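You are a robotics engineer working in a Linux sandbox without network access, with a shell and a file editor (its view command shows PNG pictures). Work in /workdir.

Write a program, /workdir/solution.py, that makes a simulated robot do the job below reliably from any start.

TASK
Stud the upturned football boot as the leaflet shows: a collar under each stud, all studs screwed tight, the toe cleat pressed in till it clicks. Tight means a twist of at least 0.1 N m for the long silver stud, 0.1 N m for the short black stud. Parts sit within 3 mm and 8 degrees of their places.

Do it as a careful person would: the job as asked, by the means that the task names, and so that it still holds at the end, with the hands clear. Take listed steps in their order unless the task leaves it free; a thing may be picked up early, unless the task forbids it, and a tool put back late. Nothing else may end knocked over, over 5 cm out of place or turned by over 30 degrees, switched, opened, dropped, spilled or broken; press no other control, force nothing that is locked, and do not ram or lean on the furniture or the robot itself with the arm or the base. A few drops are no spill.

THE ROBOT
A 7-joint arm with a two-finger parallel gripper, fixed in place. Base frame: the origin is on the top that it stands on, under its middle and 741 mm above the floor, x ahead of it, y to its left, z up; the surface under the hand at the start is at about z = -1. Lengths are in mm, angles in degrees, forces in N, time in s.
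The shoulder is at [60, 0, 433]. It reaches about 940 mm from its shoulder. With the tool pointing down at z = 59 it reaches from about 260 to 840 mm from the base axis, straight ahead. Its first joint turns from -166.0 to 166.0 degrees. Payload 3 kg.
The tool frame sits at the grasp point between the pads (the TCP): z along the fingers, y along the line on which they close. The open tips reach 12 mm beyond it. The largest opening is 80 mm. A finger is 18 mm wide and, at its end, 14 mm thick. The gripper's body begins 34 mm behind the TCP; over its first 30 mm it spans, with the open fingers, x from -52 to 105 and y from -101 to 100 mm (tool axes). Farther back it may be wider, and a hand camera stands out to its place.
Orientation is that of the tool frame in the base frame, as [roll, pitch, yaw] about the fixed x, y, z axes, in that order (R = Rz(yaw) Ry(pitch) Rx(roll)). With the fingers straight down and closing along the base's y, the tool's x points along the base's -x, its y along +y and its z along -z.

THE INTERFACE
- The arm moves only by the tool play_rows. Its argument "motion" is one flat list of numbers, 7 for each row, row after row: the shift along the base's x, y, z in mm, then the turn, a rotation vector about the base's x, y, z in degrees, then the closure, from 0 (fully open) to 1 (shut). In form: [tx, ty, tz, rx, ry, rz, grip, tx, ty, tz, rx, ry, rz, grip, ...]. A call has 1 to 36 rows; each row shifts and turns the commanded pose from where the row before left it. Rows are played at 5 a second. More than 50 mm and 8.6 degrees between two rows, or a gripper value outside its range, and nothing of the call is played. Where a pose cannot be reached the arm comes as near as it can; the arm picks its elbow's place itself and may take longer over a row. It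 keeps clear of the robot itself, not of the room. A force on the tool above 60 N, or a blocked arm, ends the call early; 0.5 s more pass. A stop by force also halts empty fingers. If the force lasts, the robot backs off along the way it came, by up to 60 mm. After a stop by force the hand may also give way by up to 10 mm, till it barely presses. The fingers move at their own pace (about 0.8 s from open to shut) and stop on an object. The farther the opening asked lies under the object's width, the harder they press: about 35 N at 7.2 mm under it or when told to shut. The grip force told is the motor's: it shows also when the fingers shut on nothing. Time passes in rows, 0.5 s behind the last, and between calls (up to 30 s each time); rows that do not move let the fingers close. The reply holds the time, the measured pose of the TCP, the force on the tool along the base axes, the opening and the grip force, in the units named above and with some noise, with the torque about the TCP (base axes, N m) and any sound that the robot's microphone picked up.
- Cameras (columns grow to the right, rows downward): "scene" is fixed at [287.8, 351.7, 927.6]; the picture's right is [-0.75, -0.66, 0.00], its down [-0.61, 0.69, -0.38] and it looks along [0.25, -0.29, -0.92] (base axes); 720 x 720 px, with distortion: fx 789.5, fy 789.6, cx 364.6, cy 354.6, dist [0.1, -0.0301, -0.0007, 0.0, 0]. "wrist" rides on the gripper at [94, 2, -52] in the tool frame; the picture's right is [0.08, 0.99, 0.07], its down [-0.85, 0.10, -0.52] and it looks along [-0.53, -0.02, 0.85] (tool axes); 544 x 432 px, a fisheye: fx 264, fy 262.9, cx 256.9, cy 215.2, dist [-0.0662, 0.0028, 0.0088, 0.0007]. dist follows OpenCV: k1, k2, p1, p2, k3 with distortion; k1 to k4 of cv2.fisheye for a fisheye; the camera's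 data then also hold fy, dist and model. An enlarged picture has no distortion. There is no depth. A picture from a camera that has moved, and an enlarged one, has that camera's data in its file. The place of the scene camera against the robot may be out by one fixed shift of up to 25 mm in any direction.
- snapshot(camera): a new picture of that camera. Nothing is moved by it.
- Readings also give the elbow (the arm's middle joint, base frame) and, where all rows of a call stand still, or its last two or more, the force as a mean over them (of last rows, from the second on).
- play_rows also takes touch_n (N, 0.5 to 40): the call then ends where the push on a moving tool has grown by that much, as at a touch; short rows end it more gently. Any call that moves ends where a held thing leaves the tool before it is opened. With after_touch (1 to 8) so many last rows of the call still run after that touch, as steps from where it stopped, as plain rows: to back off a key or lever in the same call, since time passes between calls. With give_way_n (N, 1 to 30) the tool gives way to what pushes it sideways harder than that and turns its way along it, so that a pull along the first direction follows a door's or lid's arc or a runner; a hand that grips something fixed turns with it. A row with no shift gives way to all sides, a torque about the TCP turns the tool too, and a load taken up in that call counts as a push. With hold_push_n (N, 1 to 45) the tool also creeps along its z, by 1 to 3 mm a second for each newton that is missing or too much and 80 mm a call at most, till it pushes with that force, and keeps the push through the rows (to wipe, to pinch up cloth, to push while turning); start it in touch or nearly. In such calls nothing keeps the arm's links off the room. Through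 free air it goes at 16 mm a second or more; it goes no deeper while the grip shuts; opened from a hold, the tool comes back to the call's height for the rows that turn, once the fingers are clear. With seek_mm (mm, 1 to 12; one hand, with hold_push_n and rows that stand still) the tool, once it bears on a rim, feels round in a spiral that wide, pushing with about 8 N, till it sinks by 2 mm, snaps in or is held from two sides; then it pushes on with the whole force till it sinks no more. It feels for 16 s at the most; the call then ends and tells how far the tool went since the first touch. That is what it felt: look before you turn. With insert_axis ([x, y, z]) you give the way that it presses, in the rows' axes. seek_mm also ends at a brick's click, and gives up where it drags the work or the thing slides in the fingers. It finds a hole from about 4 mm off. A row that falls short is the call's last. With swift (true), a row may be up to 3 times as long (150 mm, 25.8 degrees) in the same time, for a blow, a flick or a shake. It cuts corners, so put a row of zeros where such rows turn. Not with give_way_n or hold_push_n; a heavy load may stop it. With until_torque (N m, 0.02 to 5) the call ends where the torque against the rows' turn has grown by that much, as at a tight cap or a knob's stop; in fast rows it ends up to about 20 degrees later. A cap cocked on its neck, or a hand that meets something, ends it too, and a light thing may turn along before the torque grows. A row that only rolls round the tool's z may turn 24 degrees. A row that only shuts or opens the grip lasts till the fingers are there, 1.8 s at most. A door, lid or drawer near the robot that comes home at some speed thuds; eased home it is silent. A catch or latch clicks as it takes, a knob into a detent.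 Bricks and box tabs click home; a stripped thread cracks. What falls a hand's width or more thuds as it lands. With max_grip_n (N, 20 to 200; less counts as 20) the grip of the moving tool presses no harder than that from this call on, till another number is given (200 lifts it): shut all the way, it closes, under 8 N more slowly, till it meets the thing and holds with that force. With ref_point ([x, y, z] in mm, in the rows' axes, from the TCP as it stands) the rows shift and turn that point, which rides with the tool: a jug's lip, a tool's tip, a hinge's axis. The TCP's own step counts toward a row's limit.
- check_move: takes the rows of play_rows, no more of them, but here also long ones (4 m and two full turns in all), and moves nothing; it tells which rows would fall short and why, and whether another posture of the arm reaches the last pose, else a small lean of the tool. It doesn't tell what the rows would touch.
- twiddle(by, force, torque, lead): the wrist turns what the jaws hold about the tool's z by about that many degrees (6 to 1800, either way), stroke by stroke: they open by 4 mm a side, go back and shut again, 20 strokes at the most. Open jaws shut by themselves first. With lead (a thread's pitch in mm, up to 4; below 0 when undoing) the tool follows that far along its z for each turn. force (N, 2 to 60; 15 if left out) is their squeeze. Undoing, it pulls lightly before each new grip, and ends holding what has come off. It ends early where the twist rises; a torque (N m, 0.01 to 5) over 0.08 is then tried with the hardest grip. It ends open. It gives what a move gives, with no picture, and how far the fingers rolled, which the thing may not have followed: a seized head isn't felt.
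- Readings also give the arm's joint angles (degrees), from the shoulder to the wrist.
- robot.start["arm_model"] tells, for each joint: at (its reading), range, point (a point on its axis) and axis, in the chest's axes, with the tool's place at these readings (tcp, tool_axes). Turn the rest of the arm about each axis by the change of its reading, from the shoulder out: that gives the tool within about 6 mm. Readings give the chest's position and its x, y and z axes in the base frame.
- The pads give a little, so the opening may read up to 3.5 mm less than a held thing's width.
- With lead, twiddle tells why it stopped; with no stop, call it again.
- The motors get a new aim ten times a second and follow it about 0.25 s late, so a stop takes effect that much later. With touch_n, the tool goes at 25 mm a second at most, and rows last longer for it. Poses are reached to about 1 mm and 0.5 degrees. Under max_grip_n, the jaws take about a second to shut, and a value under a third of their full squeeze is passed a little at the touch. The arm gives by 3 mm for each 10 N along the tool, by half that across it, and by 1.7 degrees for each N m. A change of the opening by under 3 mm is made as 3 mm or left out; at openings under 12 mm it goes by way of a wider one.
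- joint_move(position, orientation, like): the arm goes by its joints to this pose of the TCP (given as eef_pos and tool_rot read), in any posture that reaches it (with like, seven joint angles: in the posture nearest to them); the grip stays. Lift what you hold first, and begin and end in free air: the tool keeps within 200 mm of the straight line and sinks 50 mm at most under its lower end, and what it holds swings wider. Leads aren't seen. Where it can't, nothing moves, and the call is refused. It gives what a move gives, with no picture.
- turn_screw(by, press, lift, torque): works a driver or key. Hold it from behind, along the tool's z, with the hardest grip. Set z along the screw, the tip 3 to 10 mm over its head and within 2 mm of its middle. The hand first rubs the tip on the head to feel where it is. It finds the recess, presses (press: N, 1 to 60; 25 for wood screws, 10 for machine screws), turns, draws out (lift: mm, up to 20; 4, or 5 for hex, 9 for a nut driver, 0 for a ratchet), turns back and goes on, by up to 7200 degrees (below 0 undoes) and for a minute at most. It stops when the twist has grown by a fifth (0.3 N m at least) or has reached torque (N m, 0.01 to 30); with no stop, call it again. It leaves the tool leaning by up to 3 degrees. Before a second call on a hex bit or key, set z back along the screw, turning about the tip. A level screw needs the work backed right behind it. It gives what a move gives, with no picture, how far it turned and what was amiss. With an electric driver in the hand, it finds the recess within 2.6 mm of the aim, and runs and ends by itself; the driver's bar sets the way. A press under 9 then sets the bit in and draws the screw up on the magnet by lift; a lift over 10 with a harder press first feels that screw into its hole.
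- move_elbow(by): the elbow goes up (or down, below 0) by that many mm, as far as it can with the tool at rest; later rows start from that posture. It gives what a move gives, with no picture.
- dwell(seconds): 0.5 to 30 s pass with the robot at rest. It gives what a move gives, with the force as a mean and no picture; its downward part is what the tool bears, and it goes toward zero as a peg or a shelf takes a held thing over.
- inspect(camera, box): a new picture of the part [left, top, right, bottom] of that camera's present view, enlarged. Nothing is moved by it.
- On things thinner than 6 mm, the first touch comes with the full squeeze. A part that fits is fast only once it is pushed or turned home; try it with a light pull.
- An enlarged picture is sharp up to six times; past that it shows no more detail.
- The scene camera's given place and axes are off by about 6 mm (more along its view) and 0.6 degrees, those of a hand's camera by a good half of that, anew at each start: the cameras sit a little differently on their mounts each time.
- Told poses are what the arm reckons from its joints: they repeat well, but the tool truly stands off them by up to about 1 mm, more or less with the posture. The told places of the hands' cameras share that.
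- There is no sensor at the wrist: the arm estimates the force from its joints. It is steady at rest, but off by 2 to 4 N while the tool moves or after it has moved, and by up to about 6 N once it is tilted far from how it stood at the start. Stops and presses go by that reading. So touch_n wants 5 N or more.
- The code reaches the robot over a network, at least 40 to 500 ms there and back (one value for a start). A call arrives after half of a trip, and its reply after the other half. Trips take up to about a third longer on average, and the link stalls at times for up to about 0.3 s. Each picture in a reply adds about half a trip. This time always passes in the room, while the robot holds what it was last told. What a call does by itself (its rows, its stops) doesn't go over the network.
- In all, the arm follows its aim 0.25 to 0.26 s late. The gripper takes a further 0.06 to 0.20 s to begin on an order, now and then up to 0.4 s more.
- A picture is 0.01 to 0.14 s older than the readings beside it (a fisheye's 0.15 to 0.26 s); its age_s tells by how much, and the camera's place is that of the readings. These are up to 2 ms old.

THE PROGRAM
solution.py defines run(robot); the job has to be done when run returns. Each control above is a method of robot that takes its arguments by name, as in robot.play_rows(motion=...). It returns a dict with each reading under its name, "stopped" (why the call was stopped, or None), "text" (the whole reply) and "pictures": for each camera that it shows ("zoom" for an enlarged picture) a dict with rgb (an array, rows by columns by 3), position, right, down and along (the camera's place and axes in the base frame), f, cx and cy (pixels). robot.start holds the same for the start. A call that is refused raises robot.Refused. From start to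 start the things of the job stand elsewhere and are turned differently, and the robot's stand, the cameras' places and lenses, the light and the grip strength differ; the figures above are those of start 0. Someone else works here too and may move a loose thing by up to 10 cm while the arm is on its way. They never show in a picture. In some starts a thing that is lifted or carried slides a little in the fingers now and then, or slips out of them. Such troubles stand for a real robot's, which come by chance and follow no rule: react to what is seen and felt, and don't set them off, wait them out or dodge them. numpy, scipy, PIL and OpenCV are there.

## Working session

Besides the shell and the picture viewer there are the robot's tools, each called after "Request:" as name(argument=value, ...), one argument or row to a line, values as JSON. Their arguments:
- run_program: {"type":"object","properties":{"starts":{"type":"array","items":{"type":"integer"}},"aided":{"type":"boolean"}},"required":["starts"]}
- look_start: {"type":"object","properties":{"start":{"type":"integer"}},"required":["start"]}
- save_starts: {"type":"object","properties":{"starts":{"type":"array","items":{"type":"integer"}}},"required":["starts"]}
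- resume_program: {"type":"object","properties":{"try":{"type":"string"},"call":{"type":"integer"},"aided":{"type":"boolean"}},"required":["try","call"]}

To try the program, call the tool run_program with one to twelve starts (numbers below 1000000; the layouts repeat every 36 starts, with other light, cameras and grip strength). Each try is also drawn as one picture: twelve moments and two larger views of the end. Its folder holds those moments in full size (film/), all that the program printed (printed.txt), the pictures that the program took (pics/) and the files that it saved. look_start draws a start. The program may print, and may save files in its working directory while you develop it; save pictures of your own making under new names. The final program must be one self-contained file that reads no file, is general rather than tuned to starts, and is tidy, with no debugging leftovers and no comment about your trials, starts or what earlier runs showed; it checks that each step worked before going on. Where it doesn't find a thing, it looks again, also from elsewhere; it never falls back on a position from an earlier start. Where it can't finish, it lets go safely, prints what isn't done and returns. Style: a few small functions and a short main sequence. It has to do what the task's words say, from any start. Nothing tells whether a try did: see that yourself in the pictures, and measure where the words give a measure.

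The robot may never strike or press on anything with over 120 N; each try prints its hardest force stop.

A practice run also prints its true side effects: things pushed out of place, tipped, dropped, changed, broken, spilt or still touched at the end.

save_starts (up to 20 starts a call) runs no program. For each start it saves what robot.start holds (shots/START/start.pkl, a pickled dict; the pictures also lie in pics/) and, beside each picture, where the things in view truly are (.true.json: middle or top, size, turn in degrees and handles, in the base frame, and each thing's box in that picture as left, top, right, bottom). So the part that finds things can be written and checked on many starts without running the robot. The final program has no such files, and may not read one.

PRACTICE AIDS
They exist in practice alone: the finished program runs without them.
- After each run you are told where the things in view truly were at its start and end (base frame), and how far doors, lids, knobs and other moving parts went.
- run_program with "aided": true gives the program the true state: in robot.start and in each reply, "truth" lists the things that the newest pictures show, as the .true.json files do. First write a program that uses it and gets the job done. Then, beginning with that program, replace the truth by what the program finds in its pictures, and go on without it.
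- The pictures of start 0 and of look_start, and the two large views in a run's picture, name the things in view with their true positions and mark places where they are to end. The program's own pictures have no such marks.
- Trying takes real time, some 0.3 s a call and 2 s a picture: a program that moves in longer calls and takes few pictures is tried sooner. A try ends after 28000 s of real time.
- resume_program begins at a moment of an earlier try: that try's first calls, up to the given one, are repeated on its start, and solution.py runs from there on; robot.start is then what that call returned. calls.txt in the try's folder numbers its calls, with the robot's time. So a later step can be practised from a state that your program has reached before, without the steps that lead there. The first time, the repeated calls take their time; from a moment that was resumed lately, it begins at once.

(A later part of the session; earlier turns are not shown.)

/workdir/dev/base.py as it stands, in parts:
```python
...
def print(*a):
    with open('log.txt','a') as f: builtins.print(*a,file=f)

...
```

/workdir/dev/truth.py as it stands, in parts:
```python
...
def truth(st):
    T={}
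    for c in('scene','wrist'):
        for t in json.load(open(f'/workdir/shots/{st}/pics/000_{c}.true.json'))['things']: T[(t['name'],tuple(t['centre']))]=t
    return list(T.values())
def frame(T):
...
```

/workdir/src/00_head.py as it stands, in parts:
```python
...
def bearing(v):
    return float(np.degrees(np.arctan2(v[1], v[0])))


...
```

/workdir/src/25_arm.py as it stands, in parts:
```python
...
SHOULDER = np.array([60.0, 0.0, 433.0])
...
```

```bash
cd /workdir && cat src/40_bench.py src/50_room.py
```

```text
# ---------------------------------------------------------------- the bench and its loose parts

ROBOT_FOOT = [grid((-170, 152), (-120, 220), (0, 100)), lathe((95, 100), (85, 520), sides=12, x=SHOULDER[0])]
LEAFLET = np.array([(x, y, z) for x in (-210, 210) for y, z in ((0, 0), (0, 3), (151, 265), (193, 0))])
TINTS = {"blue collar": (-0.2, 0.5, -0.4), "orange collar": (0.72, -0.6, -0.5), "black stud": (0.1, -0.05, -0.9),
         "silver stud": (0.12, -0.05, -0.2), "cleat": (0, 0, 0.1)}


@dataclass
class Bench:
    """What is known of the things on the table."""
    boot: Thing
    board: Thing
    leaflet: Thing
    white: np.ndarray
    home: np.ndarray
    loose: tuple = ()
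    done: int = 0

    def on_boot(self):
        return landmarks(self.boot)[:6] + [seat(self.boot, *step) for step in STEPS[:self.done]]

    def forget(self, point):
        self.loose = [part for part in self.loose if np.linalg.norm(part.middle - point) > 12]

    def enter(self, part):
        self.forget(part.middle)
        self.loose.append(part)

    def floors(self):
        """Solids that a part may lie on, from the table up, each with the height of its top."""
        solids = [self.board.world(grid((-2000, 2000), (-2000, 2000), (2 * TABLE, TABLE))),
                  *map(self.board.world, TRAYS), self.boot.world(grid((-136, 136), (-65, 65), (BOARD, PLATE))),
                  self.boot.world(np.r_[SOLE, SOLE + PLATE * UP])]
        return [(planes_of(solid), solid[:, 2].max()) for solid in solids]

    def furniture(self):
        return [planes for planes, _ in self.floors()] + [*map(planes_of, ROBOT_FOOT + [self.leaflet.world(LEAFLET)])]

    def obstacles(self, apart_from):
        parts = [part for part in (*self.loose, *self.on_boot()) if np.hypot(*(part.middle - apart_from)[:2]) > 11]
        return self.furniture() + [np.c_[FACETS, -(part.world(SHAPES[part.kind].corners) @ FACETS.T).max(0)]
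                                   for part in parts]


FACETS = np.r_[ring(1, 0, 12), [UP]]


def ground(floors, points):
    """The height of the highest floor under each point."""
    return np.max([np.where(outside(planes, points * [1, 1, 0] + (top - 1) * UP) < 0, top, -np.inf)
                   for planes, top in floors], axis=0)


def stances(kind, at_slot):
    """The ways in which a part may lie or lean; only a slot holds a stud or the cleat upright."""
    if "collar" in kind:
        ways = [(0, 0), (180, 0), *grid((25, 52, 128), range(0, 360, 30))]
    else:
        ways = [*grid((55, 90), range(0, 360, 15)), *grid([0] * at_slot, range(0, 60 if "stud" in kind else 180, 15))]
    return [turn(0, 0, yaw) @ turn(tilt, 0, 0) for tilt, yaw in ways]


def foot(part, whole=False):
    """The height of a part's lowest point; shank and pins count only for the whole."""
    corners = SHAPES[part.kind].corners
    return part.world(corners[whole | (corners[:, 2] >= 0)])[:, 2].min()


def rest_on(view, part, level, whole=False):
    """Move a part along the line of sight until it rests on a level."""
    middle = view.at_height(part.middle, part.middle[2] + level - foot(part, whole))
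    return replace(part, p=part.p + middle - part.middle)


def below(level):
    return [np.array([[0, 0, 1, -level]])]


def examine(view, bench, kind, spot, reach):
    """The best fit of a part of this kind that rests near a spot."""
    floors, scale = bench.floors(), bench.boot.scale
    mm = np.linalg.norm(spot - view.pos) / 1000
    at_slot = int(np.linalg.norm(bench.board.local(spot) - SLOTS, axis=1).min() < 12)
    fits = []
    for level in set(ground(floors, spot + ring(12, 0, 8))):
        guesses = [rest_on(view, Thing(kind, spot - 4 * R[:, 2], R, scale), level) for R in stances(kind, at_slot)]
        for part in match(view, guesses, reach, 0.25 + mm, below(level))[:6]:
            lean = 0 if part.tilt % 180 < 1 else 6
            part = rest_on(view, refine(view, part, freedom([2, 2, 0], [lean, lean, 8]), mm, below(level)), level)
            afloat = abs(ground(floors, part.middle + ring(4, 0, 8)) - level).min() > 1
            fits.append(replace(part, score=part.score - 0.005 * lean - 0.3 * afloat))
    return best(fits)


def tint(rgb, white):
    """Redness, blueness and lightness against a reference colour."""
    return np.log((rgb + 10.0) / (white + 10.0)) @ np.array([[1, 0, 0], [-1, -1, 0.4], [0, 1, 0]])


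def blobs(view, middle):
    """Spots of about a part's size that stand out in hue or lightness, each with its colour."""
    rgb = view.patch(middle, 200, 1, from_above=True).rgb
    difference = np.nan_to_num(tint(rgb, cv2.medianBlur(np.nan_to_num(rgb).astype(np.uint8), 45)))
    contrast = np.linalg.norm(difference, axis=2)
    strength = ndimage.gaussian_filter(contrast, 5) - ndimage.gaussian_filter(contrast, 12)
    peaks = (strength == ndimage.maximum_filter(strength, 11)) & (strength > 0.018)
    for v, u in np.argwhere(peaks & ndimage.minimum_filter(rgb[..., 0] >= 0, 21, mode="constant")):
        near = np.s_[v - 8:v + 9, u - 8:u + 9]
        yield middle + [u - 200, 200 - v, 0], np.median(rgb[near][contrast[near] >= np.median(contrast[near])], axis=0)


def parts_in(view, bench, middle):
    """The loose parts that a picture shows round a point."""
    floors, furniture = bench.floors(), bench.furniture()
    for point, rgb in blobs(view, middle):
        spots = np.array([view.at_height(point, top + 5) for _, top in floors])
        spot = spots[ground(floors, spots) > spots[:, 2] - 6][-1]
        if (any(hidden_by(planes, spot[None] + 8 * UP, view.pos)[0] for planes in furniture)
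                or any(np.linalg.norm(spot - part.p) < 16 for part in bench.on_boot())):
            continue
        kinds = [kind for kind in TINTS if np.linalg.norm(tint(rgb, bench.white) - TINTS[kind]) < 0.42]
        if kinds:
            yield best(examine(view, bench, kind, spot, 8) for kind in kinds)


def find_bench(view, boot):
    """Find the board and the leaflet in a wide picture from above."""
    board = match(view, [replace(boot, kind="board", R=turn(0, 0, yaw) @ boot.R) for yaw in range(-6, 7, 2)], 60, 2.5)[0]
    board = refine(view, board, freedom([3, 3, 0], [0, 0, 1]), 1.2)
    guesses = [Thing("leaflet", board.world([0, 0, TABLE]) + board.R @ [x, y, 0], turn(0, 0, yaw) @ board.R, 1.0)
               for x, y, yaw in grid(range(-120, 121, 6), range(135, 220, 5), range(-8, 9, 2))]
    patch = view.patch(board.world([0, 200, TABLE]), 420, 3)
    field = patch.edge_field(1.2, 0.1)
    leaflet = max(guesses, key=lambda guess: agreement(field, *guess.edges(patch)[1:]))
    leaflet = refine(view, leaflet, freedom([3, 3, 0], [0, 0, 1]), 1.0)
    white = np.median(sample(view.rgb, view.project(boot.world(SOLE * 0.5))[None])[0], axis=0)
    return Bench(boot, board, leaflet, white, boot.p)


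def lookout(point, spin=45):
    """A pose from which the camera looks steeply down on a point."""
    radius = np.hypot(*(point - SHOULDER)[:2])
    lean = np.interp(radius, [550, 720], [25, 0]) * (spin == 45)
    return from_polar(bearing(point - SHOULDER), np.clip(radius + 2 * lean, 330, 780), 330, 0, lean, spin)


def survey(arm, bench, spin=45):
    """Look over the table, first where the parts are laid out, until all that are still needed are seen."""
    needed = collections.Counter(kind for kind, _ in STEPS[bench.done:])
    seen = []
    for i, (x, y) in enumerate([(30, 130), (210, 0), (-230, 100), (-280, -40), (0, -140), (300, -180), (330, 170),
                                (-480, 150), (-480, -180), (-150, -330), (150, -330), (480, 0)]):
        spot = bench.board.world([x, y, BOARD])
        arm.go(lookout(spot, spin), 330)
        seen += [part for part in parts_in(arm.look(spot, 175), bench, spot) if part.score > 0.5]
        bench.loose = []
        for part in sorted(seen, key=lambda part: part.score):
            bench.enter(part)
        if i >= 3 and not needed - collections.Counter(part.kind for part in bench.loose):
            break
    note('survey', *(f"{p.kind} {p.score:.2f} t{p.tilt:.0f} {p.middle.round()};" for p in bench.loose)); keep('bench%d' % arm.robot.n, dict(bench.__dict__, mount=arm.mount))


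# ---------------------------------------------------------------- room for the hand

def wires(corners, step):
    """Points along all the lines between some corners."""
    return np.vstack([np.linspace(a, b, int(np.linalg.norm(b - a) / step) + 2)
                      for a, b in itertools.combinations(corners, 2)])


FINGER = np.array([(x, y, z) for x in (-9, 9) for y, z in ((0, TIP), (14, TIP), (0, -34), (28, -34))])
FINGER_SKIN = wires(FINGER, 5)
PALM = [np.r_[grid((-22, 22), (-102, 102), [-34]), grid((-32, 32), (-102, 102), (-55, -103))],
        grid((-52, -30), (-16, 16), (-75, -34)), grid((-25, 25), (-95, 0), (-158, -103))]


def both_fingers(points, gap):
    return [(points + [0, gap / 2, 0]) * [1, side, 1] for side in (1, -1)]


def body_skin(lens):
    """Points on the gripper's body and camera, and on the camera's line of sight to the fingers."""
    camera = lens.pos + grid((-17, 17), (-14, 14), (-30, 0)) @ lens.axes.T
    return np.vstack([wires(corners, 10) for corners in (*PALM, camera, np.outer([0.3, 1], lens.pos))])


def distance(obstacles, points):
    return min(outside(planes, points).min() for planes in obstacles)


def body_room(arm, hand, obstacles):
    links = np.r_[hand.world(np.outer([-150, -200, -250], UP)), np.linspace(wrist(hand), SHOULDER, 12)[:3]]
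    return min(distance(obstacles, hand.world(arm.skin)), distance(obstacles, links) - 65)


def finger_room(hand, gap, obstacles):
    return distance(obstacles, hand.world(both_fingers(FINGER_SKIN, gap)))


def in_reach(hand):
    return abs(to_polar(hand)[5]) < 158 and all(225 < stretch(raised(hand, dz)) < 706 for dz in (0, 30))


# ---------------------------------------------------------------- choosing a grasp

GRIPS = {"collar": (3.8, 22.6), "stud": (6.0, 16.0), "cleat": (8.0, 12.2)}
PAD = grid(np.arange(-7, 7.1, 0.5), [0], np.arange(3, TIP, 0.1))


def family(part):
    return part.kind.split()[-1]


def jaw_gap(part):
    return GRIPS[family(part)][1] * part.scale + 8


def slant(part, hand):
    """The pitch that the hand needs to hold this part upright."""
    axis = part.R[:, 2] @ hand.R
    return bearing([-axis[2], axis[0]])


def fit_to_place(part, hand):
    return -28 < slant(part, hand) < 48


def hand_on(part, R, level):
    """The hand, with axes R, whose pads take a part most surely, and how slight that hold is."""
    contact = part.world(GRIPS[family(part)][0] * UP)
    corners = contact + (np.array([[[-9, 0, TIP]], [[9, 0, TIP]]]) - PAD) @ R.T
    free = corners[..., 2] - level
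    if fit_to_place(part, hand_at(contact, R)):
        free = np.minimum(free, part.local(corners)[..., 2])
    slight = 1 / (TIP - PAD[:, 2]) + 2 / (9 - abs(PAD[:, 0])) + 100 * np.maximum(0.8 - free.min(0), 0)
    return hand_at(contact - R @ PAD[slight.argmin()], R), slight.min()


def grasp_headings(part, bench):
    """Headings at which the jaws may close on a part, each with a cost."""
    if part.kind == "cleat" and abs(part.R[2, 1]) < 0.3:
        return [(bearing(part.R[:, 1]) + side, 0) for side in (90, -90)]
    if 8 < part.tilt < 172:
        return [(bearing(part.R[:, 2]) + side + off, abs(off) / 20) for side, off in grid((0, 180), (-8, 0, 8))]
    headings = bearing(bench.boot.R[:, 0]) + np.arange(0, 360, 7.5)
    return zip(headings, (family(part) == "stud") * abs(wrap(headings - bearing(part.R[:, 0]), 60)) / 40)


def angle_between(a, b):
    return np.degrees(Rotation.from_matrix(a.R.T @ b.R).magnitude())


def reluctance(arm, hand):
    """A cost for turning the hand, and for poses like those that have failed."""
    failures = sum(np.linalg.norm(hand.p - other.p) < 15 and angle_between(hand, other) < 25 for other in arm.failed)
    return np.interp(angle_between(hand, arm.aim), [4, 8, 180], [0, 0.3, 0.45]) + 1.5 * failures


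def plan_grasp(arm, bench, part):
    """The best hand pose for taking a part, or None where there is no room."""
    obstacles, options = bench.obstacles(part.middle), []
    for (heading, cost), pitch in itertools.product(grasp_headings(part, bench), range(-25, 56, 5)):
        hand, slight = hand_on(part, tool_axes(heading, pitch), foot(part))
        awkward = 0 if fit_to_place(part, hand) else 2 + abs(wrap(slant(part, hand) - 30)) / 60
        if in_reach(hand):
            options.append((cost + slight + awkward + abs(pitch) / 100 + reluctance(arm, hand), hand))
    lowest, choice = np.inf, None
    for cost, hand in sorted(options, key=lambda option: option[0]):
        if cost < lowest and finger_room(hand, jaw_gap(part), obstacles) > 0.3:
            room = body_room(arm, hand, obstacles)
            cost += max(0, 15 - room) / 15 + 0.4 * (finger_room(hand, jaw_gap(part) + 6, obstacles) < 0.3)
            if room > 4 and cost < lowest:
                lowest, choice = cost, hand
    return choice
```

```bash
cd /workdir && cat src/60_fetch.py src/70_fit.py dev/x3.py dev/hook.py
```

```text
# ---------------------------------------------------------------- fetching a part

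def travel(arm, bench, goal):
    """Go to a pose by the lowest clear route; where room is scarce, feel the way down."""
    furniture = bench.furniture()
    for height in range(195, 400, 30):
        if all(body_room(arm, hand, furniture) > 20 for hand in route(arm.aim, goal, height) if hand.p[2] > height - 1):
            break
    arm.go(goal, height, **({"touch_n": 9} if body_room(arm, goal, furniture) < 10 else {}))


def check_boot(arm, bench):
    """See that the boot stands where it did, or else find it anew."""
    seen = track_boot(arm.look(), bench.boot, 25, (-4, 0, 4))
    note('check_boot', seen, bench.boot.local(seen.p))
    if seen.score < 0.35 or np.abs(seen.world(SOLE) - bench.boot.world(SOLE)).max() > 4:
        relocate_boot(arm, bench)


def relocate_boot(arm, bench):
    for height, spin, reach in (130, 45, 40), (220, -45, 120), (220, 135, 160):
        travel(arm, bench, above(bench.boot.p + height * UP, 0, spin))
        seen = track_boot(arm.look(), bench.boot, reach, range(-reach // 3, reach // 3, 3))
        note('relocate', seen, bench.boot.local(seen.p))
        if seen.score > 0.5:
            bench.boot = track_boot(arm.look(seen.p, 160), seen, 10)
            return
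    raise Trouble("the boot is nowhere to be seen")


def slide_boot(arm, bench, goal):
    """Slide the boot's stand to a place, pushing the edge of the sole with both fingers."""
    for x, y, facing in (0, 43.5, 97), (0, -42.4, -100), (125, 0, 13), (-125.5, 0, 180):
        edge = bench.boot.world([x, y, 0])
        way = unit(bench.boot.p - edge)
        far = (goal - bench.boot.p) @ way
        if far > 7:
            hands = [hand_at(edge - 22 * way, tool_axes(bearing(bench.boot.R[:, 0]) + facing + side)) for side in (0, 180)]
            hand = max(hands, key=lambda hand: (in_reach(hand), body_room(arm, hand, bench.furniture())))
            arm.gap = 44
            travel(arm, bench, raised(hand, 50))
            if arm.touch_down(hand, 5):
                raise Trouble("the fingers do not get down beside the sole")
            arm.follow([replace(hand, p=hand.p + (far + 13) * way)], step=5, touch_n=25)
            arm.follow([replace(arm.aim, p=arm.aim.p - 8 * way)])
            bench.boot = replace(bench.boot, p=bench.boot.p + far * way)
            relocate_boot(arm, bench)


def make_room(arm, bench, part):
    """Slide the boot a little way aside on its board so that the hand gets at a part."""
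    places = bench.home + grid((-40, -20, 0, 15), (-55, -42, -28, 0, 25, 42), [0]) @ bench.board.R.T
    for place in sorted(places, key=lambda place: np.abs(bench.boot.local(place)) @ [2, 1, 0]):
        moved = replace(bench, boot=replace(bench.boot, p=place))
        free = all(outside(moved.floors()[4][0], other.p) > 14 for other in bench.loose)
        if free and np.abs(bench.boot.local(place)).max() > 8 and plan_grasp(arm, moved, part):
            note('make_room', bench.boot.local(place))
            return slide_boot(arm, bench, place)
    bench.forget(part.middle)
    raise Trouble(f"there is no room to take the {part.kind}")


def approach(arm, bench, part):
    """Come over a part and look at it closely; gives the part as seen and the hand that takes it."""
    looked = False
    for _ in range(6):
        hand = plan_grasp(arm, bench, part)
        if hand is None:
            make_room(arm, bench, part)
        elif looked and angle_between(hand, arm.aim) < 12 and np.linalg.norm(raised(hand, HOVER).p - arm.aim.p) < 8:
            return part, hand
        else:
            note('plan', part, 'heading', wrap(bearing(hand.R[:, 1]) + 90 - bearing(bench.boot.R[:, 0])), 'slant', slant(part, hand), 'room', body_room(arm, hand, bench.obstacles(part.middle)))
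            arm.gap = jaw_gap(part)
            with arm.attempt(hand):
                travel(arm, bench, raised(hand, HOVER))
                bench.forget(part.middle)
                part, looked = examine(arm.look(part.middle, 45), bench, part.kind, part.middle, 12), True
                note('seen', part)
                if part.score < 0.45:
                    raise Trouble(f"the {part.kind} is not where it was")
            bench.enter(part)
    raise Trouble(f"no way to the {part.kind} is found")


def check_hold(arm):
    if not -5 < arm.opening - GRIPS[family(arm.load)][1] * arm.load.scale < 2:
        raise Trouble(f"the {arm.load.kind} is not held properly")


def take(arm, bench, part):
    part, hand = approach(arm, bench, part)
    with arm.attempt(hand):
        arm.follow([raised(hand, 20)])
        arm.touch_down(raised(hand, 3), 5) or arm.touch_down(raised(hand, -3), 1.5)
        note('take', arm.hand.p - hand.p)
        if arm.hand.p[2] > hand.p[2] + 2.5:
            raise Trouble(f"the fingers do not get down round the {part.kind}")
        arm.follow([raised(hand, arm.hand.p[2] + 0.8 - hand.p[2])])
        arm.jaws(0, 35 if part.kind == "cleat" else 20)
        arm.holds(part)
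        bench.forget(part.middle)
        check_hold(arm)
        arm.lift(HOVER)
        check_hold(arm)


def choose(arm, bench, kind):
    """The part of a kind to take next: one that is well seen and that the hand gets at, if there is one."""
    for spin in (None, 45, 135, -45):
        if spin:
            survey(arm, bench, spin)
        parts = sorted((part for part in bench.loose if part.kind == kind), key=lambda part: -part.score)
        if parts:
            return next((part for part in parts if plan_grasp(arm, bench, part)), parts[0])
    raise Trouble(f"no {kind} is to be seen")


# ---------------------------------------------------------------- fitting a part

def hand_screens(arm):
    return [planes_of(arm.hand.world(finger)) for finger in both_fingers(FINGER, arm.opening)]


def plan_placing(arm, bench, place):
    """The heading at which to put the held part in its place."""
    pitch, obstacles = slant(arm.held, arm.hand), bench.obstacles(place.p)

    def cost(heading):
        hands = [arm.bringing(place.p, tool_axes(heading - swing, pitch))
                 for swing in (0, START_TURN / 2, START_TURN)[:3 if family(place) == "stud" else 1]]
        tight = sum(not in_reach(hand) or body_room(arm, hand, obstacles) < 5
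                    or finger_room(raised(hand, 2), jaw_gap(place), obstacles) < 0.5 for hand in hands)
        return 10 * tight + reluctance(arm, hands[0])

    return min(bearing(place.R[:, 0]) + np.arange(0, 360, 180 if place.kind == "cleat" else 20), key=cost)


def gauge(arm, bench, R):
    """Touch the held part down on the sole, and see there just how it sits in the fingers."""
    travel(arm, bench, arm.bringing(bench.boot.world(WAIST) + 70 * UP, R))
    check_hold(arm)
    check_boot(arm, bench)
    spot = bench.boot.world(WAIST)
    arm.go(arm.bringing(spot + 18 * UP, R), 0)
    if not arm.touch_down(arm.bringing(spot - 6 * UP, R)):
        raise Trouble("the sole is not felt")
    arm.follow([], rest=2)
    view, part, screens = arm.look(arm.held.middle, 25), arm.held, hand_screens(arm)
    yaws = range(0, 60, 10) if family(part) == "stud" else [0]
    guesses = [rest_on(view, replace(part, R=turn(*lean * R[:, 1]) @ part.R @ turn(0, 0, yaw)), spot[2], True)
               for lean, yaw in grid(range(-24, 25, 6), yaws)]
    loose = freedom([2, 2, 0], [0.5, 5, 4], tool_axes(bearing(R[:, 0])))
    fits = [refine(view, fit, loose, 0.15, screens) for fit in match(view, guesses, 5, 0.3, screens)[:5]]
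    part = rest_on(view, refine(view, rest_on(view, best(fits), spot[2], True), loose, 0.1, screens), spot[2], True)
    note('gauge', part, 'in hand', arm.hand.local(part.p), 'was', arm.load.p, 'slant', slant(part, arm.hand), slant(arm.held, arm.hand)); show(arm, 'held', view, [part], screens)
    if part.score < 0.4:
        raise Trouble(f"the {part.kind} cannot be made out in the fingers")
    arm.holds(part)


def sight(arm, bench, place, R):
    """Hover over a place and find its exact middle."""
    hover = arm.bringing(place.p * [1, 1, 0] + (bench.boot.p[2] + 24) * UP, R)
    arm.follow([raised(arm.aim, 40), raised(hover, 20), raised(hover, 20), hover], step=25, rest=3)
    kind = {"collar": "insert", "stud": "blue collar", "cleat": "holes"}[family(place)]
    mark = replace(raised(place, bench.boot.p[2] - place.p[2]), kind=kind)
    view = arm.look(mark.middle, 25)
    screens = hand_screens(arm) + [planes_of(arm.held.world(SHAPES[place.kind].corners))]
    seen = refine(view, match(view, [mark], 7, 0.3, screens)[0], freedom([1, 1, 0], [0, 0, 0]), 0.12, screens)
    note('sight', seen, (seen.p - mark.p) @ R); show(arm, 'site', view, [seen], screens)
    if seen.score < 0.4:
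        relocate_boot(arm, bench)
        raise Trouble(f"the place for the {place.kind} cannot be made out")
    bench.boot = replace(bench.boot, p=bench.boot.p + seen.p - mark.p)
    return seen.p


def home_in(arm, hand):
    """Ease down to a pose until the readings agree with it; the joints stick a little."""
    arm.follow([raised(hand, 3)], step=8)
    for height in (2, 1, 0, 1, 0, 1, 0):
        arm.aim = replace(arm.aim, p=arm.aim.p + 0.5 * (arm.hand.p - arm.aim.p))
        arm.follow([raised(hand, height)])
        if height < 2 and np.hypot(*(arm.hand.p - hand.p)[:2]) < 0.3:
            break


def offer(arm, bench, place):
    """Lower the held part until it has entered its place."""
    heading = plan_placing(arm, bench, place)
    rim, sink = {"collar": (INSERT, 3), "stud": (INSERT + SHANK, 0.7), "cleat": (PIN, 1)}[family(place)]
    with arm.attempt(arm.bringing(place.p, tool_axes(heading, slant(arm.held, arm.hand)))):
        looking = tool_axes(heading, max(0, slant(arm.held, arm.hand)))
        gauge(arm, bench, looking)
        middle = sight(arm, bench, seat(bench.boot, *STEPS[bench.done]), looking)
        R = tool_axes(heading, slant(arm.held, arm.hand))
        for offset in (0, 0.8, -0.8):
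            spot = middle + turn(0, 0, heading) @ [offset, 0, 0]
            home_in(arm, arm.bringing(spot + (rim * place.scale + 1.2) * UP, R))
            check_hold(arm)
            before = (arm.held.p - middle) @ turn(0, 0, heading)
            arm.touch_down(arm.bringing(spot - 2 * UP, R), 1.2)
            note('offer', place.kind, offset, 'before', before, 'after', (arm.held.p - middle) @ turn(0, 0, heading), 'sunk', rim * place.scale - (arm.held.p - middle)[2])
            if arm.held.p[2] - middle[2] < rim * place.scale - sink:
                return
        raise Trouble(f"the {place.kind} does not go in")


def let_go(arm):
    """Open the jaws and draw back; gives the part as it was left."""
    part, arm.load = arm.held, None
    arm.jaws(jaw_gap(part))
    arm.lift(HOVER)
    arm.aim = arm.hand
    return part


def height_over(arm, place):
    """How far a part stands above its place, by a close look."""
    view = arm.look(place.middle, 30)
    guesses = [replace(place, R=turn(0, 0, yaw) @ place.R) for yaw in range(0, 60 if family(place) == "stud" else 1, 10)]
    screens = hand_screens(arm) + below(place.p[2])
    part = best(refine(view, fit, freedom([1, 1, 0], [0, 0, 4]), 0.12, screens) for fit in match(view, guesses, 8, 0.3, screens)[:3])
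    sight_line = part.middle - view.pos
    back = (place.middle - view.pos)[:2] @ sight_line[:2] / (sight_line[:2] @ sight_line[:2])
    miss = view.pos + back * sight_line - place.middle
    note('height_over', part, miss); show(arm, 'done', view, [part], screens)
    if part.score < 0.4 or np.hypot(*miss[:2]) > 2.5:
        raise Trouble(f"the {place.kind} is not in its place")
    return miss[2]


def screw_in(arm, bench, place):
    arm.play([[0, 0, 0, 0, 0, -7.5]] * (START_TURN * 2 // 15), hold_push_n=4, insert_axis=[0, 0, -1],
             ref_point=(arm.held.p - arm.hand.p).tolist())
    let_go(arm)
    height_over(arm, place)


def press_in(arm, bench, place):
    arm.follow([], rest=4, hold_push_n=20, seek_mm=3, insert_axis=[0, 0, -1])
    note('pressed', arm.held.p - place.p)
    let_go(arm)
    height_over(arm, place)


def fit_part(arm, bench, kind, site):
    if arm.load is None:
        take(arm, bench, choose(arm, bench, kind))
    offer(arm, bench, seat(bench.boot, kind, site))
    place = seat(bench.boot, kind, site)
    if "stud" in kind:
        screw_in(arm, bench, place)
    elif kind == "cleat":
        press_in(arm, bench, place)
    else:
        let_go(arm)
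        height_over(arm, place)


def run(robot):
    arm = Arm(robot)
    boot = calibrate(arm, find_boot(arm))
    arm.go(lookout(boot.world([30, 130, BOARD])), 330)
    bench = find_bench(arm.look(), boot); note(bench.board, bench.leaflet)
    for kind, site in STEPS:
        for attempt in range(3):
            try:
                note('=====', kind, site, attempt); fit_part(arm, bench, kind, site); break
            except Trouble as e:
                note('TROUBLE', e)
                if arm.load is not None and 'held properly' in str(e): let_go(arm)
        else:
            if arm.load is not None: return
        bench.done += 1


# ---- development hooks
import pickle, time, traceback
np.set_printoptions(precision=2, suppress=True, linewidth=200)
def _fmt(a):
    if isinstance(a, Thing): return f"<{a.kind} {np.round(a.p,2)} yaw {bearing(a.R[:,0]):.1f} tilt {a.tilt:.1f} s {a.scale:.4f} sc {a.score:.2f}>"
    if isinstance(a, float): return f"{a:.2f}"
    if isinstance(a, (list,tuple)): return '['+', '.join(_fmt(b) for b in a)+']'
    return str(a)
def note(*a):
    with open('log.txt','a') as f: print(*map(_fmt,a),file=f)
def keep(name,obj):
    def plain(o):
        if isinstance(o,(Thing,View)): return dict(o.__dict__)
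        if isinstance(o,(list,tuple)): return [plain(x) for x in o]
        if isinstance(o,dict): return {k:plain(x) for k,x in o.items()}
        return o
    pickle.dump(plain(obj),open(name+'.pkl','wb'))
def show(arm,tag,view,things,screens=(),half=18,px=240):
    p=view.patch(things[0].middle,half,2*half/px); im=(255*(np.nan_to_num(p.rgb)/255)**(1/1.5)).astype('u1')[:px,:px,::-1].copy()
    for t in things:
        for u in t.edges(p,screens)[1]: cv2.circle(im,tuple(int(a) for a in (u*4).round()),3,(0,255,0),-1,cv2.LINE_AA,2)
    cv2.imwrite(f'f{arm.robot.n:04d}_{tag}.png',im); keep(f'f{arm.robot.n:04d}_{tag}',dict(view=replace(view,rgb=cv2.imencode('.jpg',view.rgb,[1,97])[1]),things=things,screens=list(screens),hand=arm.hand,load=arm.load))
class Spy:
    def __init__(s,r): s.r=r; s.start=r.start; s.Refused=r.Refused; s.n=0; s.truth=None
    def __getattr__(s,name):
        def call(**k):
            s.n+=1; L=getattr(s.r,name)(**k)
            if L.get('truth'): s.truth=L['truth']
            extra=[l.split('; the commanded')[0] for l in L['text'].split('\n') if not l.startswith(('joints allow','time','eef','tool_rot','mean force','wrist_','opening','finger_f','joint an','elbow','chest'))]
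            o={a:b for a,b in k.items() if a!='motion'}
            if 'eef_pos' in L: note(f"  #{s.n} {name[:4]}{len(k.get('motion',[]))//7}",o or '','t',L['time'],*[str(L[q]).replace(' ','') for q in('eef_pos','tool_rot')],'F',str(L['wrist_force']).replace(' ',''),'Tz',L['wrist_torque'][2],'o',L['opening'],'q',str([round(q) for q in L['joint angles']]).replace(' ',''),*extra)
            else: note(f"  #{s.n}",name,*(extra if name=='check_move' else []))
            return L
        return call
_run=run
def run(robot):
    t0=time.time()
    try: _run(Spy(robot))
    except Exception: note(traceback.format_exc()); raise
    finally: note('real',time.time()-t0,'cpu',time.process_time())
```

View /workdir/start0/pics/000_scene.png

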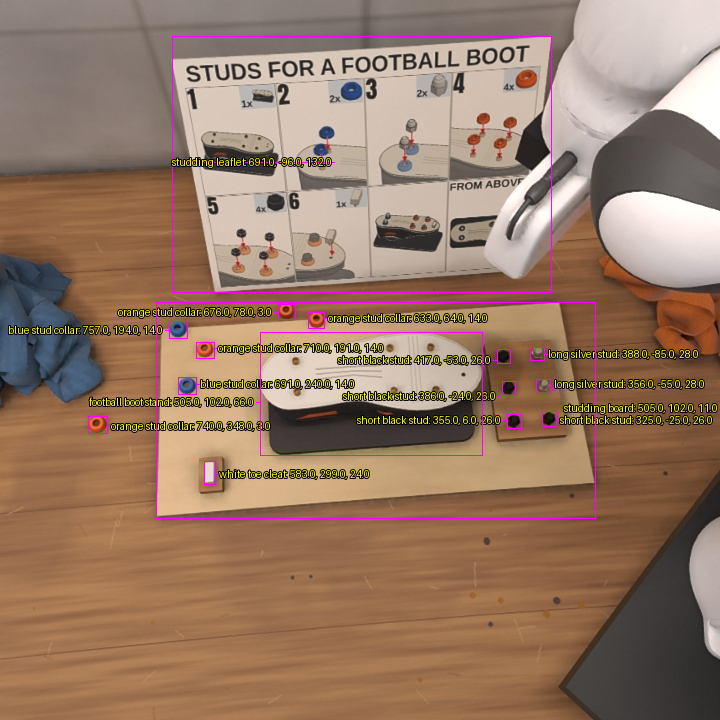

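```bash
cd /workdir && ls dev runs && cat dev/lib.py dev/truth.py dev/t_plan.py dev/t_why.py dev/lg.sh && ls runs/015_start0 | head -50; ls shots | head -50
```

```text
dev:
ba0.py
base.py
dims.py
dims2.py
e1.py
e2.py
e3.py
e4.py
e5.py
e6.py
e7.py
e8.py
hook.py
lay.py
lay2.py
lg.sh
lib.py
mont.py
mz.py
ortho.py
sole.py
t_boot.py
t_cal.py
t_cal2.py
t_fit.py
t_plan.py
t_surv.py
t_wall.py
t_why.py
truth.py
x1.py
x2.py
x3.py
x4.py
x5.py

runs:
003_start0
006_start0
006_start6
007_start0
008_start0
009_start0
010_start0
011_start0
012_start0
013_start0
013_start17
013_start20
013_start21
013_start28
013_start3
013_start33
013_start7
014_start0
015_start0
015_start24
015_start29
015_start8
016_start24
017_start0
017_start29
018_start29
import sys,glob,json,pickle,os
sys.path.insert(0,'/workdir/dev')
from mont import mont
import types
M=types.ModuleType('sol'); sys.modules['sol']=M
exec(compile(''.join(open(f).read() for f in sorted(glob.glob('/workdir/src/*.py'))),'sol','exec'),M.__dict__)
globals().update({k:v for k,v in M.__dict__.items() if not k.startswith('__')})
np.set_printoptions(precision=2,suppress=True,linewidth=170)
def load(f,x=None):
    d=json.load(open(f[:-4]+'.json')); d['rgb']=cv2.imread(f)[...,::-1].copy()
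    if 'dist' in d: d['dist']=np.array(d['dist'])
    v=View.of(d)
    if x is not None: v=replace(v,pos=v.pos+v.axes@x[:3],axes=v.axes@turn(*x[3:]))
    return v
def draw(view,things,half=20,px=400,screens=(),gain=1.0,mid=None,above=False):
    p=view.patch(things[0].p if mid is None else mid,half,2*half/px,above); im=(255*(np.nan_to_num(p.rgb)/255)**(1/gain)).astype('u1')[:px,:px,::-1].copy()
    for t in things:
        for u in t.edges(p,screens)[1]: cv2.circle(im,tuple((u*4).round().astype(int)),3,(0,255,0),-1,cv2.LINE_AA,2)
    return cv2.resize(im,(px,px))
def things(T,key):
    if isinstance(T,dict): T=T['things']
    return [t for t in T if key in t['name']]
def unplain(o):
    if isinstance(o,dict) and 'focal' in o: return View(o['rgb'] if o['rgb'].ndim==3 else cv2.imdecode(o['rgb'],1),o['pos'],o['axes'],o['focal'],o['centre'],o.get('fisheye',o.get('dist')))
    if isinstance(o,dict) and 'kind' in o and 'R' in o: return Thing(**o)
    if isinstance(o,list): return [unplain(x) for x in o]
    if isinstance(o,dict): return {k:unplain(x) for k,x in o.items()}
    return o
def kept(f): return unplain(pickle.load(open(f,'rb')))
h=open('/workdir/dev/hook.py').read(); exec(h[h.index('def _fmt'):h.index('def note')])
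def note(*a): print(*map(_fmt,a))
M.note=note
def plane(v,T,xs,ys,k,g=10):
    X,Y=np.meshgrid(np.arange(*xs,1/k),np.arange(ys[1],ys[0],-1/k))
    im=sample(v.rgb,v.project(T.world(np.stack([X,Y,0*X],-1))))[...,::-1].copy()
    for a in range(*xs,g): im[::3,int((a-xs[0])*k)]=(0,200,0) if a%50 else (0,0,255)
    for a in range(ys[0]+g,ys[1],g): im[int((ys[1]-a)*k),::3]=(0,200,0) if a%50 else (0,0,255)
    return im
class Rb: pass
def world_of(f):
    D=kept(f); st=int(f.split('start')[1].split('/')[0]); r=Rb(); r.start=pickle.load(open(f'/workdir/shots/{st%36}/start.pkl','rb')); arm=Arm(r); arm.mount=D.pop('mount')
    return arm,Bench(**{k:v for k,v in D.items() if k in Bench.__dataclass_fields__})
def why(arm,bench,p,n=6):
    ob=bench.obstacles(p.middle); rows=[]
    for (hd,c),pi in itertools.product(grasp_headings(p,bench),range(-25,56,5)):
        h,sl=hand_on(p,tool_axes(hd,pi),foot(p))
        if in_reach(h):
            f=finger_room(h,jaw_gap(p),ob); b=body_room(arm,h,ob)
            rows.append((min(f+4,b),round(wrap(hd-bearing(bench.boot.R[:,0]))),pi,round(f,1),round(b,1),round(sl,1),int(np.argmin([outside(o,h.world(arm.skin)).min() for o in ob]))))
    return [r[1:] for r in sorted(rows)[::-1][:n]]
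from lib import *
def truth(st):
    T={}
    for c in('scene','wrist'):
        for t in json.load(open(f'/workdir/shots/{st}/pics/000_{c}.true.json'))['things']: T[(t['name'],tuple(t['centre']))]=t
    return list(T.values())
def frame(T):
    c=things(T,'cleat')[0]; b=things(T,'boot'); cp=np.array(c['centre'])
    st=[t for t in T if t['name'].endswith(' stud')]
    if len(st)==6 and not any(t['tilt'] for t in st):
        d=np.mean([t['centre'] for t in st],0)-cp; m=np.array([417.5,85,0])
    elif b: d=np.array(b[0]['centre'])-cp; m=np.array([210,85.,0])
    else:
        m=np.array([210,85.,0]); d=min([turn(0,0,c['yaw']+k)@m*c['size'][1]/25.6 for k in(90,-90)],key=lambda d:np.linalg.norm(cp+d))
    s=np.hypot(*d[:2])/np.hypot(*m[:2]); R=turn(0,0,bearing(d)-bearing(m)); p=cp+R@[210*s,85*s,0]
    p[2]=c['foot_top_z'][1]+(112-25)*s
    return Thing('boot',p,R,s)
ALL=list(range(36))+[36,39,43,53,58,69]
if __name__=='__main__':
  for st in ALL[:36]:
    T=truth(st); B=frame(T); yaw=bearing(B.R[:,0]); L=lambda t:((np.array(t['centre'])-B.p)@B.R)[:2].round().astype(int).tolist()
    o=[st,round(B.scale,2),'sh',L(dict(centre=[60,0,0]))]
    o+=[round(t['foot_top_z'][0]+112*B.scale-B.p[2],1) for t in things(T,'boot')]
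    for k in('boot','board','leaflet'):
        for t in things(T,k): o+=[k[0],L(t),round(wrap(t['yaw']-yaw,90))]+([[int(x) for x in t['size']]] if k=='leaflet' else [])
    for t in T:
        if not any(k in t['name'] for k in('stud','cleat','boot')) and np.abs(L(t)).max()<620: o+=[t['name'][:8],L(t),[int(x) for x in t['size']]]
    r=[np.hypot(t['centre'][0]-60,t['centre'][1]) for t in T if t['name'].endswith(('stud','collar','cleat'))]
    print(*o,'r',int(min(r)),int(max(r)))
  S=pickle.load(open('/workdir/shots/0/start.pkl','rb')); print(S['arm_model']); print(S.keys())
from truth import *
import time
class Rb: pass
def world(st):
    T=truth(st); B=frame(T); r=Rb(); r.start=pickle.load(open(f'/workdir/shots/{st}/start.pkl','rb')); arm=Arm(r)
    if st==7: B=kept('/workdir/runs/013_start7/survey.pkl')['boot']
    l=things(T,'leaflet'); yaw=bearing(B.R[:,0])
    if l:
        l=l[0]; R=turn(0,0,yaw+wrap(l['yaw']-yaw,90)); L=Thing('leaflet',np.r_[l['centre'][:2],l['foot_top_z'][0]]-R@[0,96.5,0],R,1.)
    else: L=Thing('leaflet',B.world([0,0,TABLE])+B.R@[0,165,0],B.R,1.)
    bench=Bench(B,B,L,None,B.p); P=[]
    for t in T:
        if t['name'].endswith(('stud','collar','cleat')):
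            w=t['name'].split(); kind='cleat' if w[-1]=='cleat' else (w[0] if w[-1]=='collar' else w[1])+' '+w[-1]
            c=np.array(t['centre']); c[2]=ground(bench.floors(),c[None])[0]
            P.append(Thing(kind,c,turn(0,0,t['yaw']+90*(kind=='cleat')),B.scale))
    bench.loose=tuple(P); return arm,bench
def desc(arm,bench,p,h):
    return f"h{wrap(bearing(h.R[:,0])-bearing(bench.boot.R[:,0])):.0f} p{slant(p,h):.0f} r{body_room(arm,h,bench.obstacles(p.middle)):.0f}"
def one(st):
    arm,bench=world(st); out=[]; t0=time.time()
    for p in bench.loose:
        h=plan_grasp(arm,bench,p); loc=((p.p-bench.boot.p)@bench.boot.R)[:2].round().astype(int)
        if h is None:
            az,r=to_polar(p)[:2]
            o=f"{p.kind[:3]}{loc}"
            for d in sorted(grid((-45,-20,0,20),(-55,-40,-20,0,20,40),[0]),key=np.linalg.norm)[1:]:
                b=replace(bench,boot=replace(bench.boot,p=bench.boot.p+bench.boot.R@d)); h=plan_grasp(arm,b,p)
                if h: o+=f" {d[:2].astype(int)} "+desc(arm,b,p,h); break
            else: o+=f" NONE r{r:.0f} az{wrap(az-bearing(bench.boot.R[:,0])):.0f} leaf{bench.leaflet.local(p.p)[:2].round()}"
            if h is None or np.linalg.norm(d)>21: out.append(o)
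    return f"{st} {time.time()-t0:.0f}s: "+'; '.join(out) if out else ''
if __name__=='__main__':
    from multiprocessing import Pool
    print('\n'.join(filter(None,Pool(2).map(one,[int(a) for a in sys.argv[1:]] or range(36),1))))
from lib import *
for f in sys.argv[1:]:
    arm,bench=world_of(f); print(f,'leaflet',bench.boot.local(bench.leaflet.p)*bench.boot.scale)
    for p in bench.loose:
        if plan_grasp(arm,bench,p) is None: print(p.kind,(bench.boot.local(p.p)*p.scale).round(),'tilt',round(p.tilt),to_polar(p)[1].round(),str(why(arm,bench,p)).replace('np.float64',''))
#!/bin/bash
# lg.sh rundir from to
sed -n "/#$2 /,/#$3 /p" /workdir/runs/$1/log.txt | grep -v -E '(inspect|snapshot)$' | sed "s/ Tz.* o / o /; s/ q \[[^]]*\]//; s/: the force on the tool changed.*//; s/ t [0-9.]* / /; s/'//g" | cut -c1-${4:-190}
bench111.pkl
bench123.pkl
bench51.pkl
bench66.pkl
calls.txt
f0089_held.pkl
f0089_held.png
f0091_site.pkl
f0091_site.png
f0098_done.pkl
f0098_done.png
f0144_held.pkl
f0144_held.png
f0146_site.pkl
f0146_site.png
f0159_done.pkl
f0159_done.png
f0183_held.pkl
f0183_held.png
f0185_site.pkl
f0185_site.png
f0201_held.pkl
f0201_held.png
f0203_site.pkl
f0203_site.png
f0219_held.pkl
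f0219_held.png
f0221_site.pkl
f0221_site.png
film
film.png
log.txt
pics
printed.txt
solution.py
0
1
10
11
12
13
14
15
16
17
18
19
2
20
21
22
23
24
25
26
27
28
29
3
30
31
32
33
34
35
36
39
4
43
5
53
58
6
69
7
8
9
```

```bash
cd /workdir && grep -h -i -E "heard|twist at|snap" runs/0{07,08,09,10,11,12}_start0/*.txt | cut -c1-420 | head -14; echo; grep -h -i "check_move" runs/014_start0/log.txt | cut -c1-500; echo; cd dev; python3 truth.py 2>/dev/null | cut -d' ' -f1-5 | head -36 | tr '\n' ';'
```

```text
6 8.0 s snapshot
11 13.6 s snapshot
17 20.6 s snapshot
21 24.3 s snapshot
25 27.9 s snapshot
33 36.8 s snapshot
38 42.9 s snapshot
44 49.4 s snapshot
48 53.0 s snapshot
51 81.5 s snapshot
54 146.3 s snapshot
57 148.8 s snapshot
6 8.0 s snapshot
11 13.6 s snapshot

  #17 check_move every row is in reach
  #18 check_move would fall short: row 2 (row 2: the arm is stretched; short by 294.0 mm and 0.0 degrees; no clear posture reaches the last pose from here)
  #19 check_move every row is in reach
  #20 check_move would fall short: row 1 (row 1: the arm would meet the robot's body; short by 88.0 mm and 0.0 degrees; no clear posture reaches the last pose from here; it does with the tool turned by [4.0, -14.0, 0.0] degrees about the base axes)

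0 0.94 sh [380, -253];
```

```bash
cd /workdir && grep -h -i -E "twid" runs/0{08,09,10,11,12}_start0/{log,printed,calls}.txt 2>/dev/null | cut -c1-330 | head -14; cat dev/x2.py | head -40
```

```text
twiddle t 182.3 [551.3, 175.6, 135.7] [-179.9, -0.3, 130.4] F [-0.4, -0.7, 0.9] T [0.27, -0.19, -0.11] o 21.9 0.0 q7 60.4 | True ['mean force: [-0.44, -0.65, 0.87]', 'fingers rolled: 313.0', 'strokes: 4', 'stopped: the twist at the wrist rose to the torque asked for']
twiddle t 194.7 [551.2, 175.7, 135.5] [180.0, -0.4, 126.0] F [-0.3, -1.5, 1.0] T [0.18, -0.12, -0.03] o 21.9 0.1 q7 63.9 | True ['mean force: [-0.25, -1.64, 1.01]', 'fingers rolled: 2.0', 'strokes: 2', 'stopped: the twist at the wrist rose to the torque asked for']
twiddle t 207.4 [551.8, 175.4, 135.7] [180.0, -0.4, 120.8] F [-0.3, -1.8, 0.5] T [0.24, -0.14, 0.11] o 21.9 0.0 q7 68.1 | True ['mean force: [-0.37, -1.7, 0.52]', 'fingers rolled: 2.0', 'strokes: 2', 'stopped: the twist at the wrist rose to the torque asked for']
50 81.2 s twiddle
53 146.0 s twiddle
54 182.3 s twiddle
57 194.7 s twiddle
60 207.4 s twiddle
twiddle t 207.9 [551.8, 175.8, 136.0] [179.9, 0.1, 175.7] F [-1.1, -0.6, 1.0] T [0.19, -0.15, 0.09] o 21.9 0.0 q7 23.6 | False ['mean force: [-0.98, -0.78, 1.02]', 'fingers rolled: 486.0', 'strokes: 8']
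50 81.2 s twiddle
53 146.0 s twiddle
54 207.9 s twiddle
56 230.8 s twiddle
58 255.6 s twiddle


def run(robot):
    arm = Arm(robot)
    def go(*q): arm.follow(route(arm.aim, from_polar(*q),0),rest=2)
    go(0,400,330,0,0,45); go(0,400,330,0,0,-135); go(0,450,330,0,0,0)
    arm.reply=robot.move_elbow(by=300); arm.follow([arm.aim])
    go(0,400,330,0,0,-150); go(0,500,300,0,0,-100)
    arm.reply=robot.move_elbow(by=300); arm.follow([arm.aim])
    go(0,500,300,0,0,150);go(0,400,300,0,0,150);go(0,500,300,0,0,-150)
    q=arm.reply['joint angles']
    arm.reply=robot.joint_move(position=arm.reply['eef_pos'],orientation=arm.reply['tool_rot'],like=[0,q[1],0,q[3],0,q[5],q[6]]); arm.follow([arm.aim])
    for m in ([0,0,-10,0,0,0,0],[0,0,-10,0,0,0,0,600,0,0,0,0,0,0],[0,0,0,0,0,40,0],[-330,0,0,0,0,0,0]):
        note(robot.check_move(motion=m))
    go(0,500,300,0,0,45)
    for k in range(12):
        arm.follow([replace(arm.aim,p=arm.aim.p+[0,.3*(k<6)-.3*(k>=6),-2])])
    for k in range(8):
        arm.follow([replace(arm.aim,p=arm.aim.p+[.3*(k<4)-.3*(k>=4),0,0])])
    note(arm.aim)
```

```bash
cd /workdir && grep -h -i -E "heard" runs/*/*.txt | cut -c1-520 | head -5; echo; grep -h "^twiddle" runs/0*/printed.txt runs/0*/log.txt 2>/dev/null | sed 's/F \[.*T \[/T[/; s/.mean force[^]]*]., //' | cut -c1-220 | head -24; cd dev; python3 -c "
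from truth import *
for st in range(36):
    try:
        T=truth(st); B=frame(T); v=((SHOULDER-B.p)@B.R)[:2]; print(st,round(bearing(v)),round(np.hypot(*v)),end='; ')
    except Exception as e: print(st,'x',end='; ')
"
```

```text
still t 234.2 [430.1, 29.4, 128.5] [179.9, 0.2, 136.4] F [-1.4, 0.7, 2.0] T [0.04, -0.17, -0.06] o 10.2 34.5 q7 39.6 | True ['mean force: [-0.71, -0.52, 9.65]', 'the tool went since the first touch: [0.7, -0.5, -8.3]', 'heard: snap', 'stopped in row 4: it sank and bears again, or is held from two sides; the commanded pose is now the measured one']

twiddle t 81.2 [551.0, 176.5, 136.8] [179.8, 0.0, -177.4] T[0.09, -0.18, -0.07] o 21.9 0.1 q7 19.5 | None ['fingers rolled: 360.0', 'strokes: 4']
twiddle t 146.0 [550.8, 175.9, 135.7] [-180.0, -0.1, 61.5] T[-0.11, -0.23, -0.11] o 21.9 0.0 q7 118.2 | None ['fingers rolled: 1020.0', 'strokes: 7']
twiddle t 182.3 [551.3, 175.6, 135.7] [-179.9, -0.3, 130.4] T[0.27, -0.19, -0.11] o 21.9 0.0 q7 60.4 | True ['fingers rolled: 313.0', 'strokes: 4', 'stopped: the twist at the wrist rose to the torque asked for']
twiddle t 194.7 [551.2, 175.7, 135.5] [180.0, -0.4, 126.0] T[0.18, -0.12, -0.03] o 21.9 0.1 q7 63.9 | True ['fingers rolled: 2.0', 'strokes: 2', 'stopped: the twist at the wrist rose to the torque asked for']
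twiddle t 207.4 [551.8, 175.4, 135.7] [180.0, -0.4, 120.8] T[0.24, -0.14, 0.11] o 21.9 0.0 q7 68.1 | True ['fingers rolled: 2.0', 'strokes: 2', 'stopped: the twist at the wrist rose to the torque asked for']
twiddle t 207.9 [551.8, 175.8, 136.0] [179.9, 0.1, 175.7] T[0.19, -0.15, 0.09] o 21.9 0.0 q7 23.6 | False ['fingers rolled: 486.0', 'strokes: 8']
0 -34 457; 1 -158 557; 2 -31 470; 3 -151 548; 4 -30 462; 5 -152 465; 6 -151 537; 7 105 421; 8 -36 434; 9 -149 535; 10 -28 451; 11 -19 462; 12 -17 448; 13 -27 468; 14 -143 521; 15 -33 490; 16 -149 538; 17 -30 418; 18 -38 528; 19 -42 432; 20 -29 431; 21 -24 430; 22 -150 610; 23 -19 489; 24 -28 493; 25 -29 481; 26 -150 526; 27 -36 442; 28 -144 539; 29 -41 431; 30 -29 476; 31 -26 437; 32 -27 517; 33 -152 554; 34 -25 502; 35 -33 521; 
```

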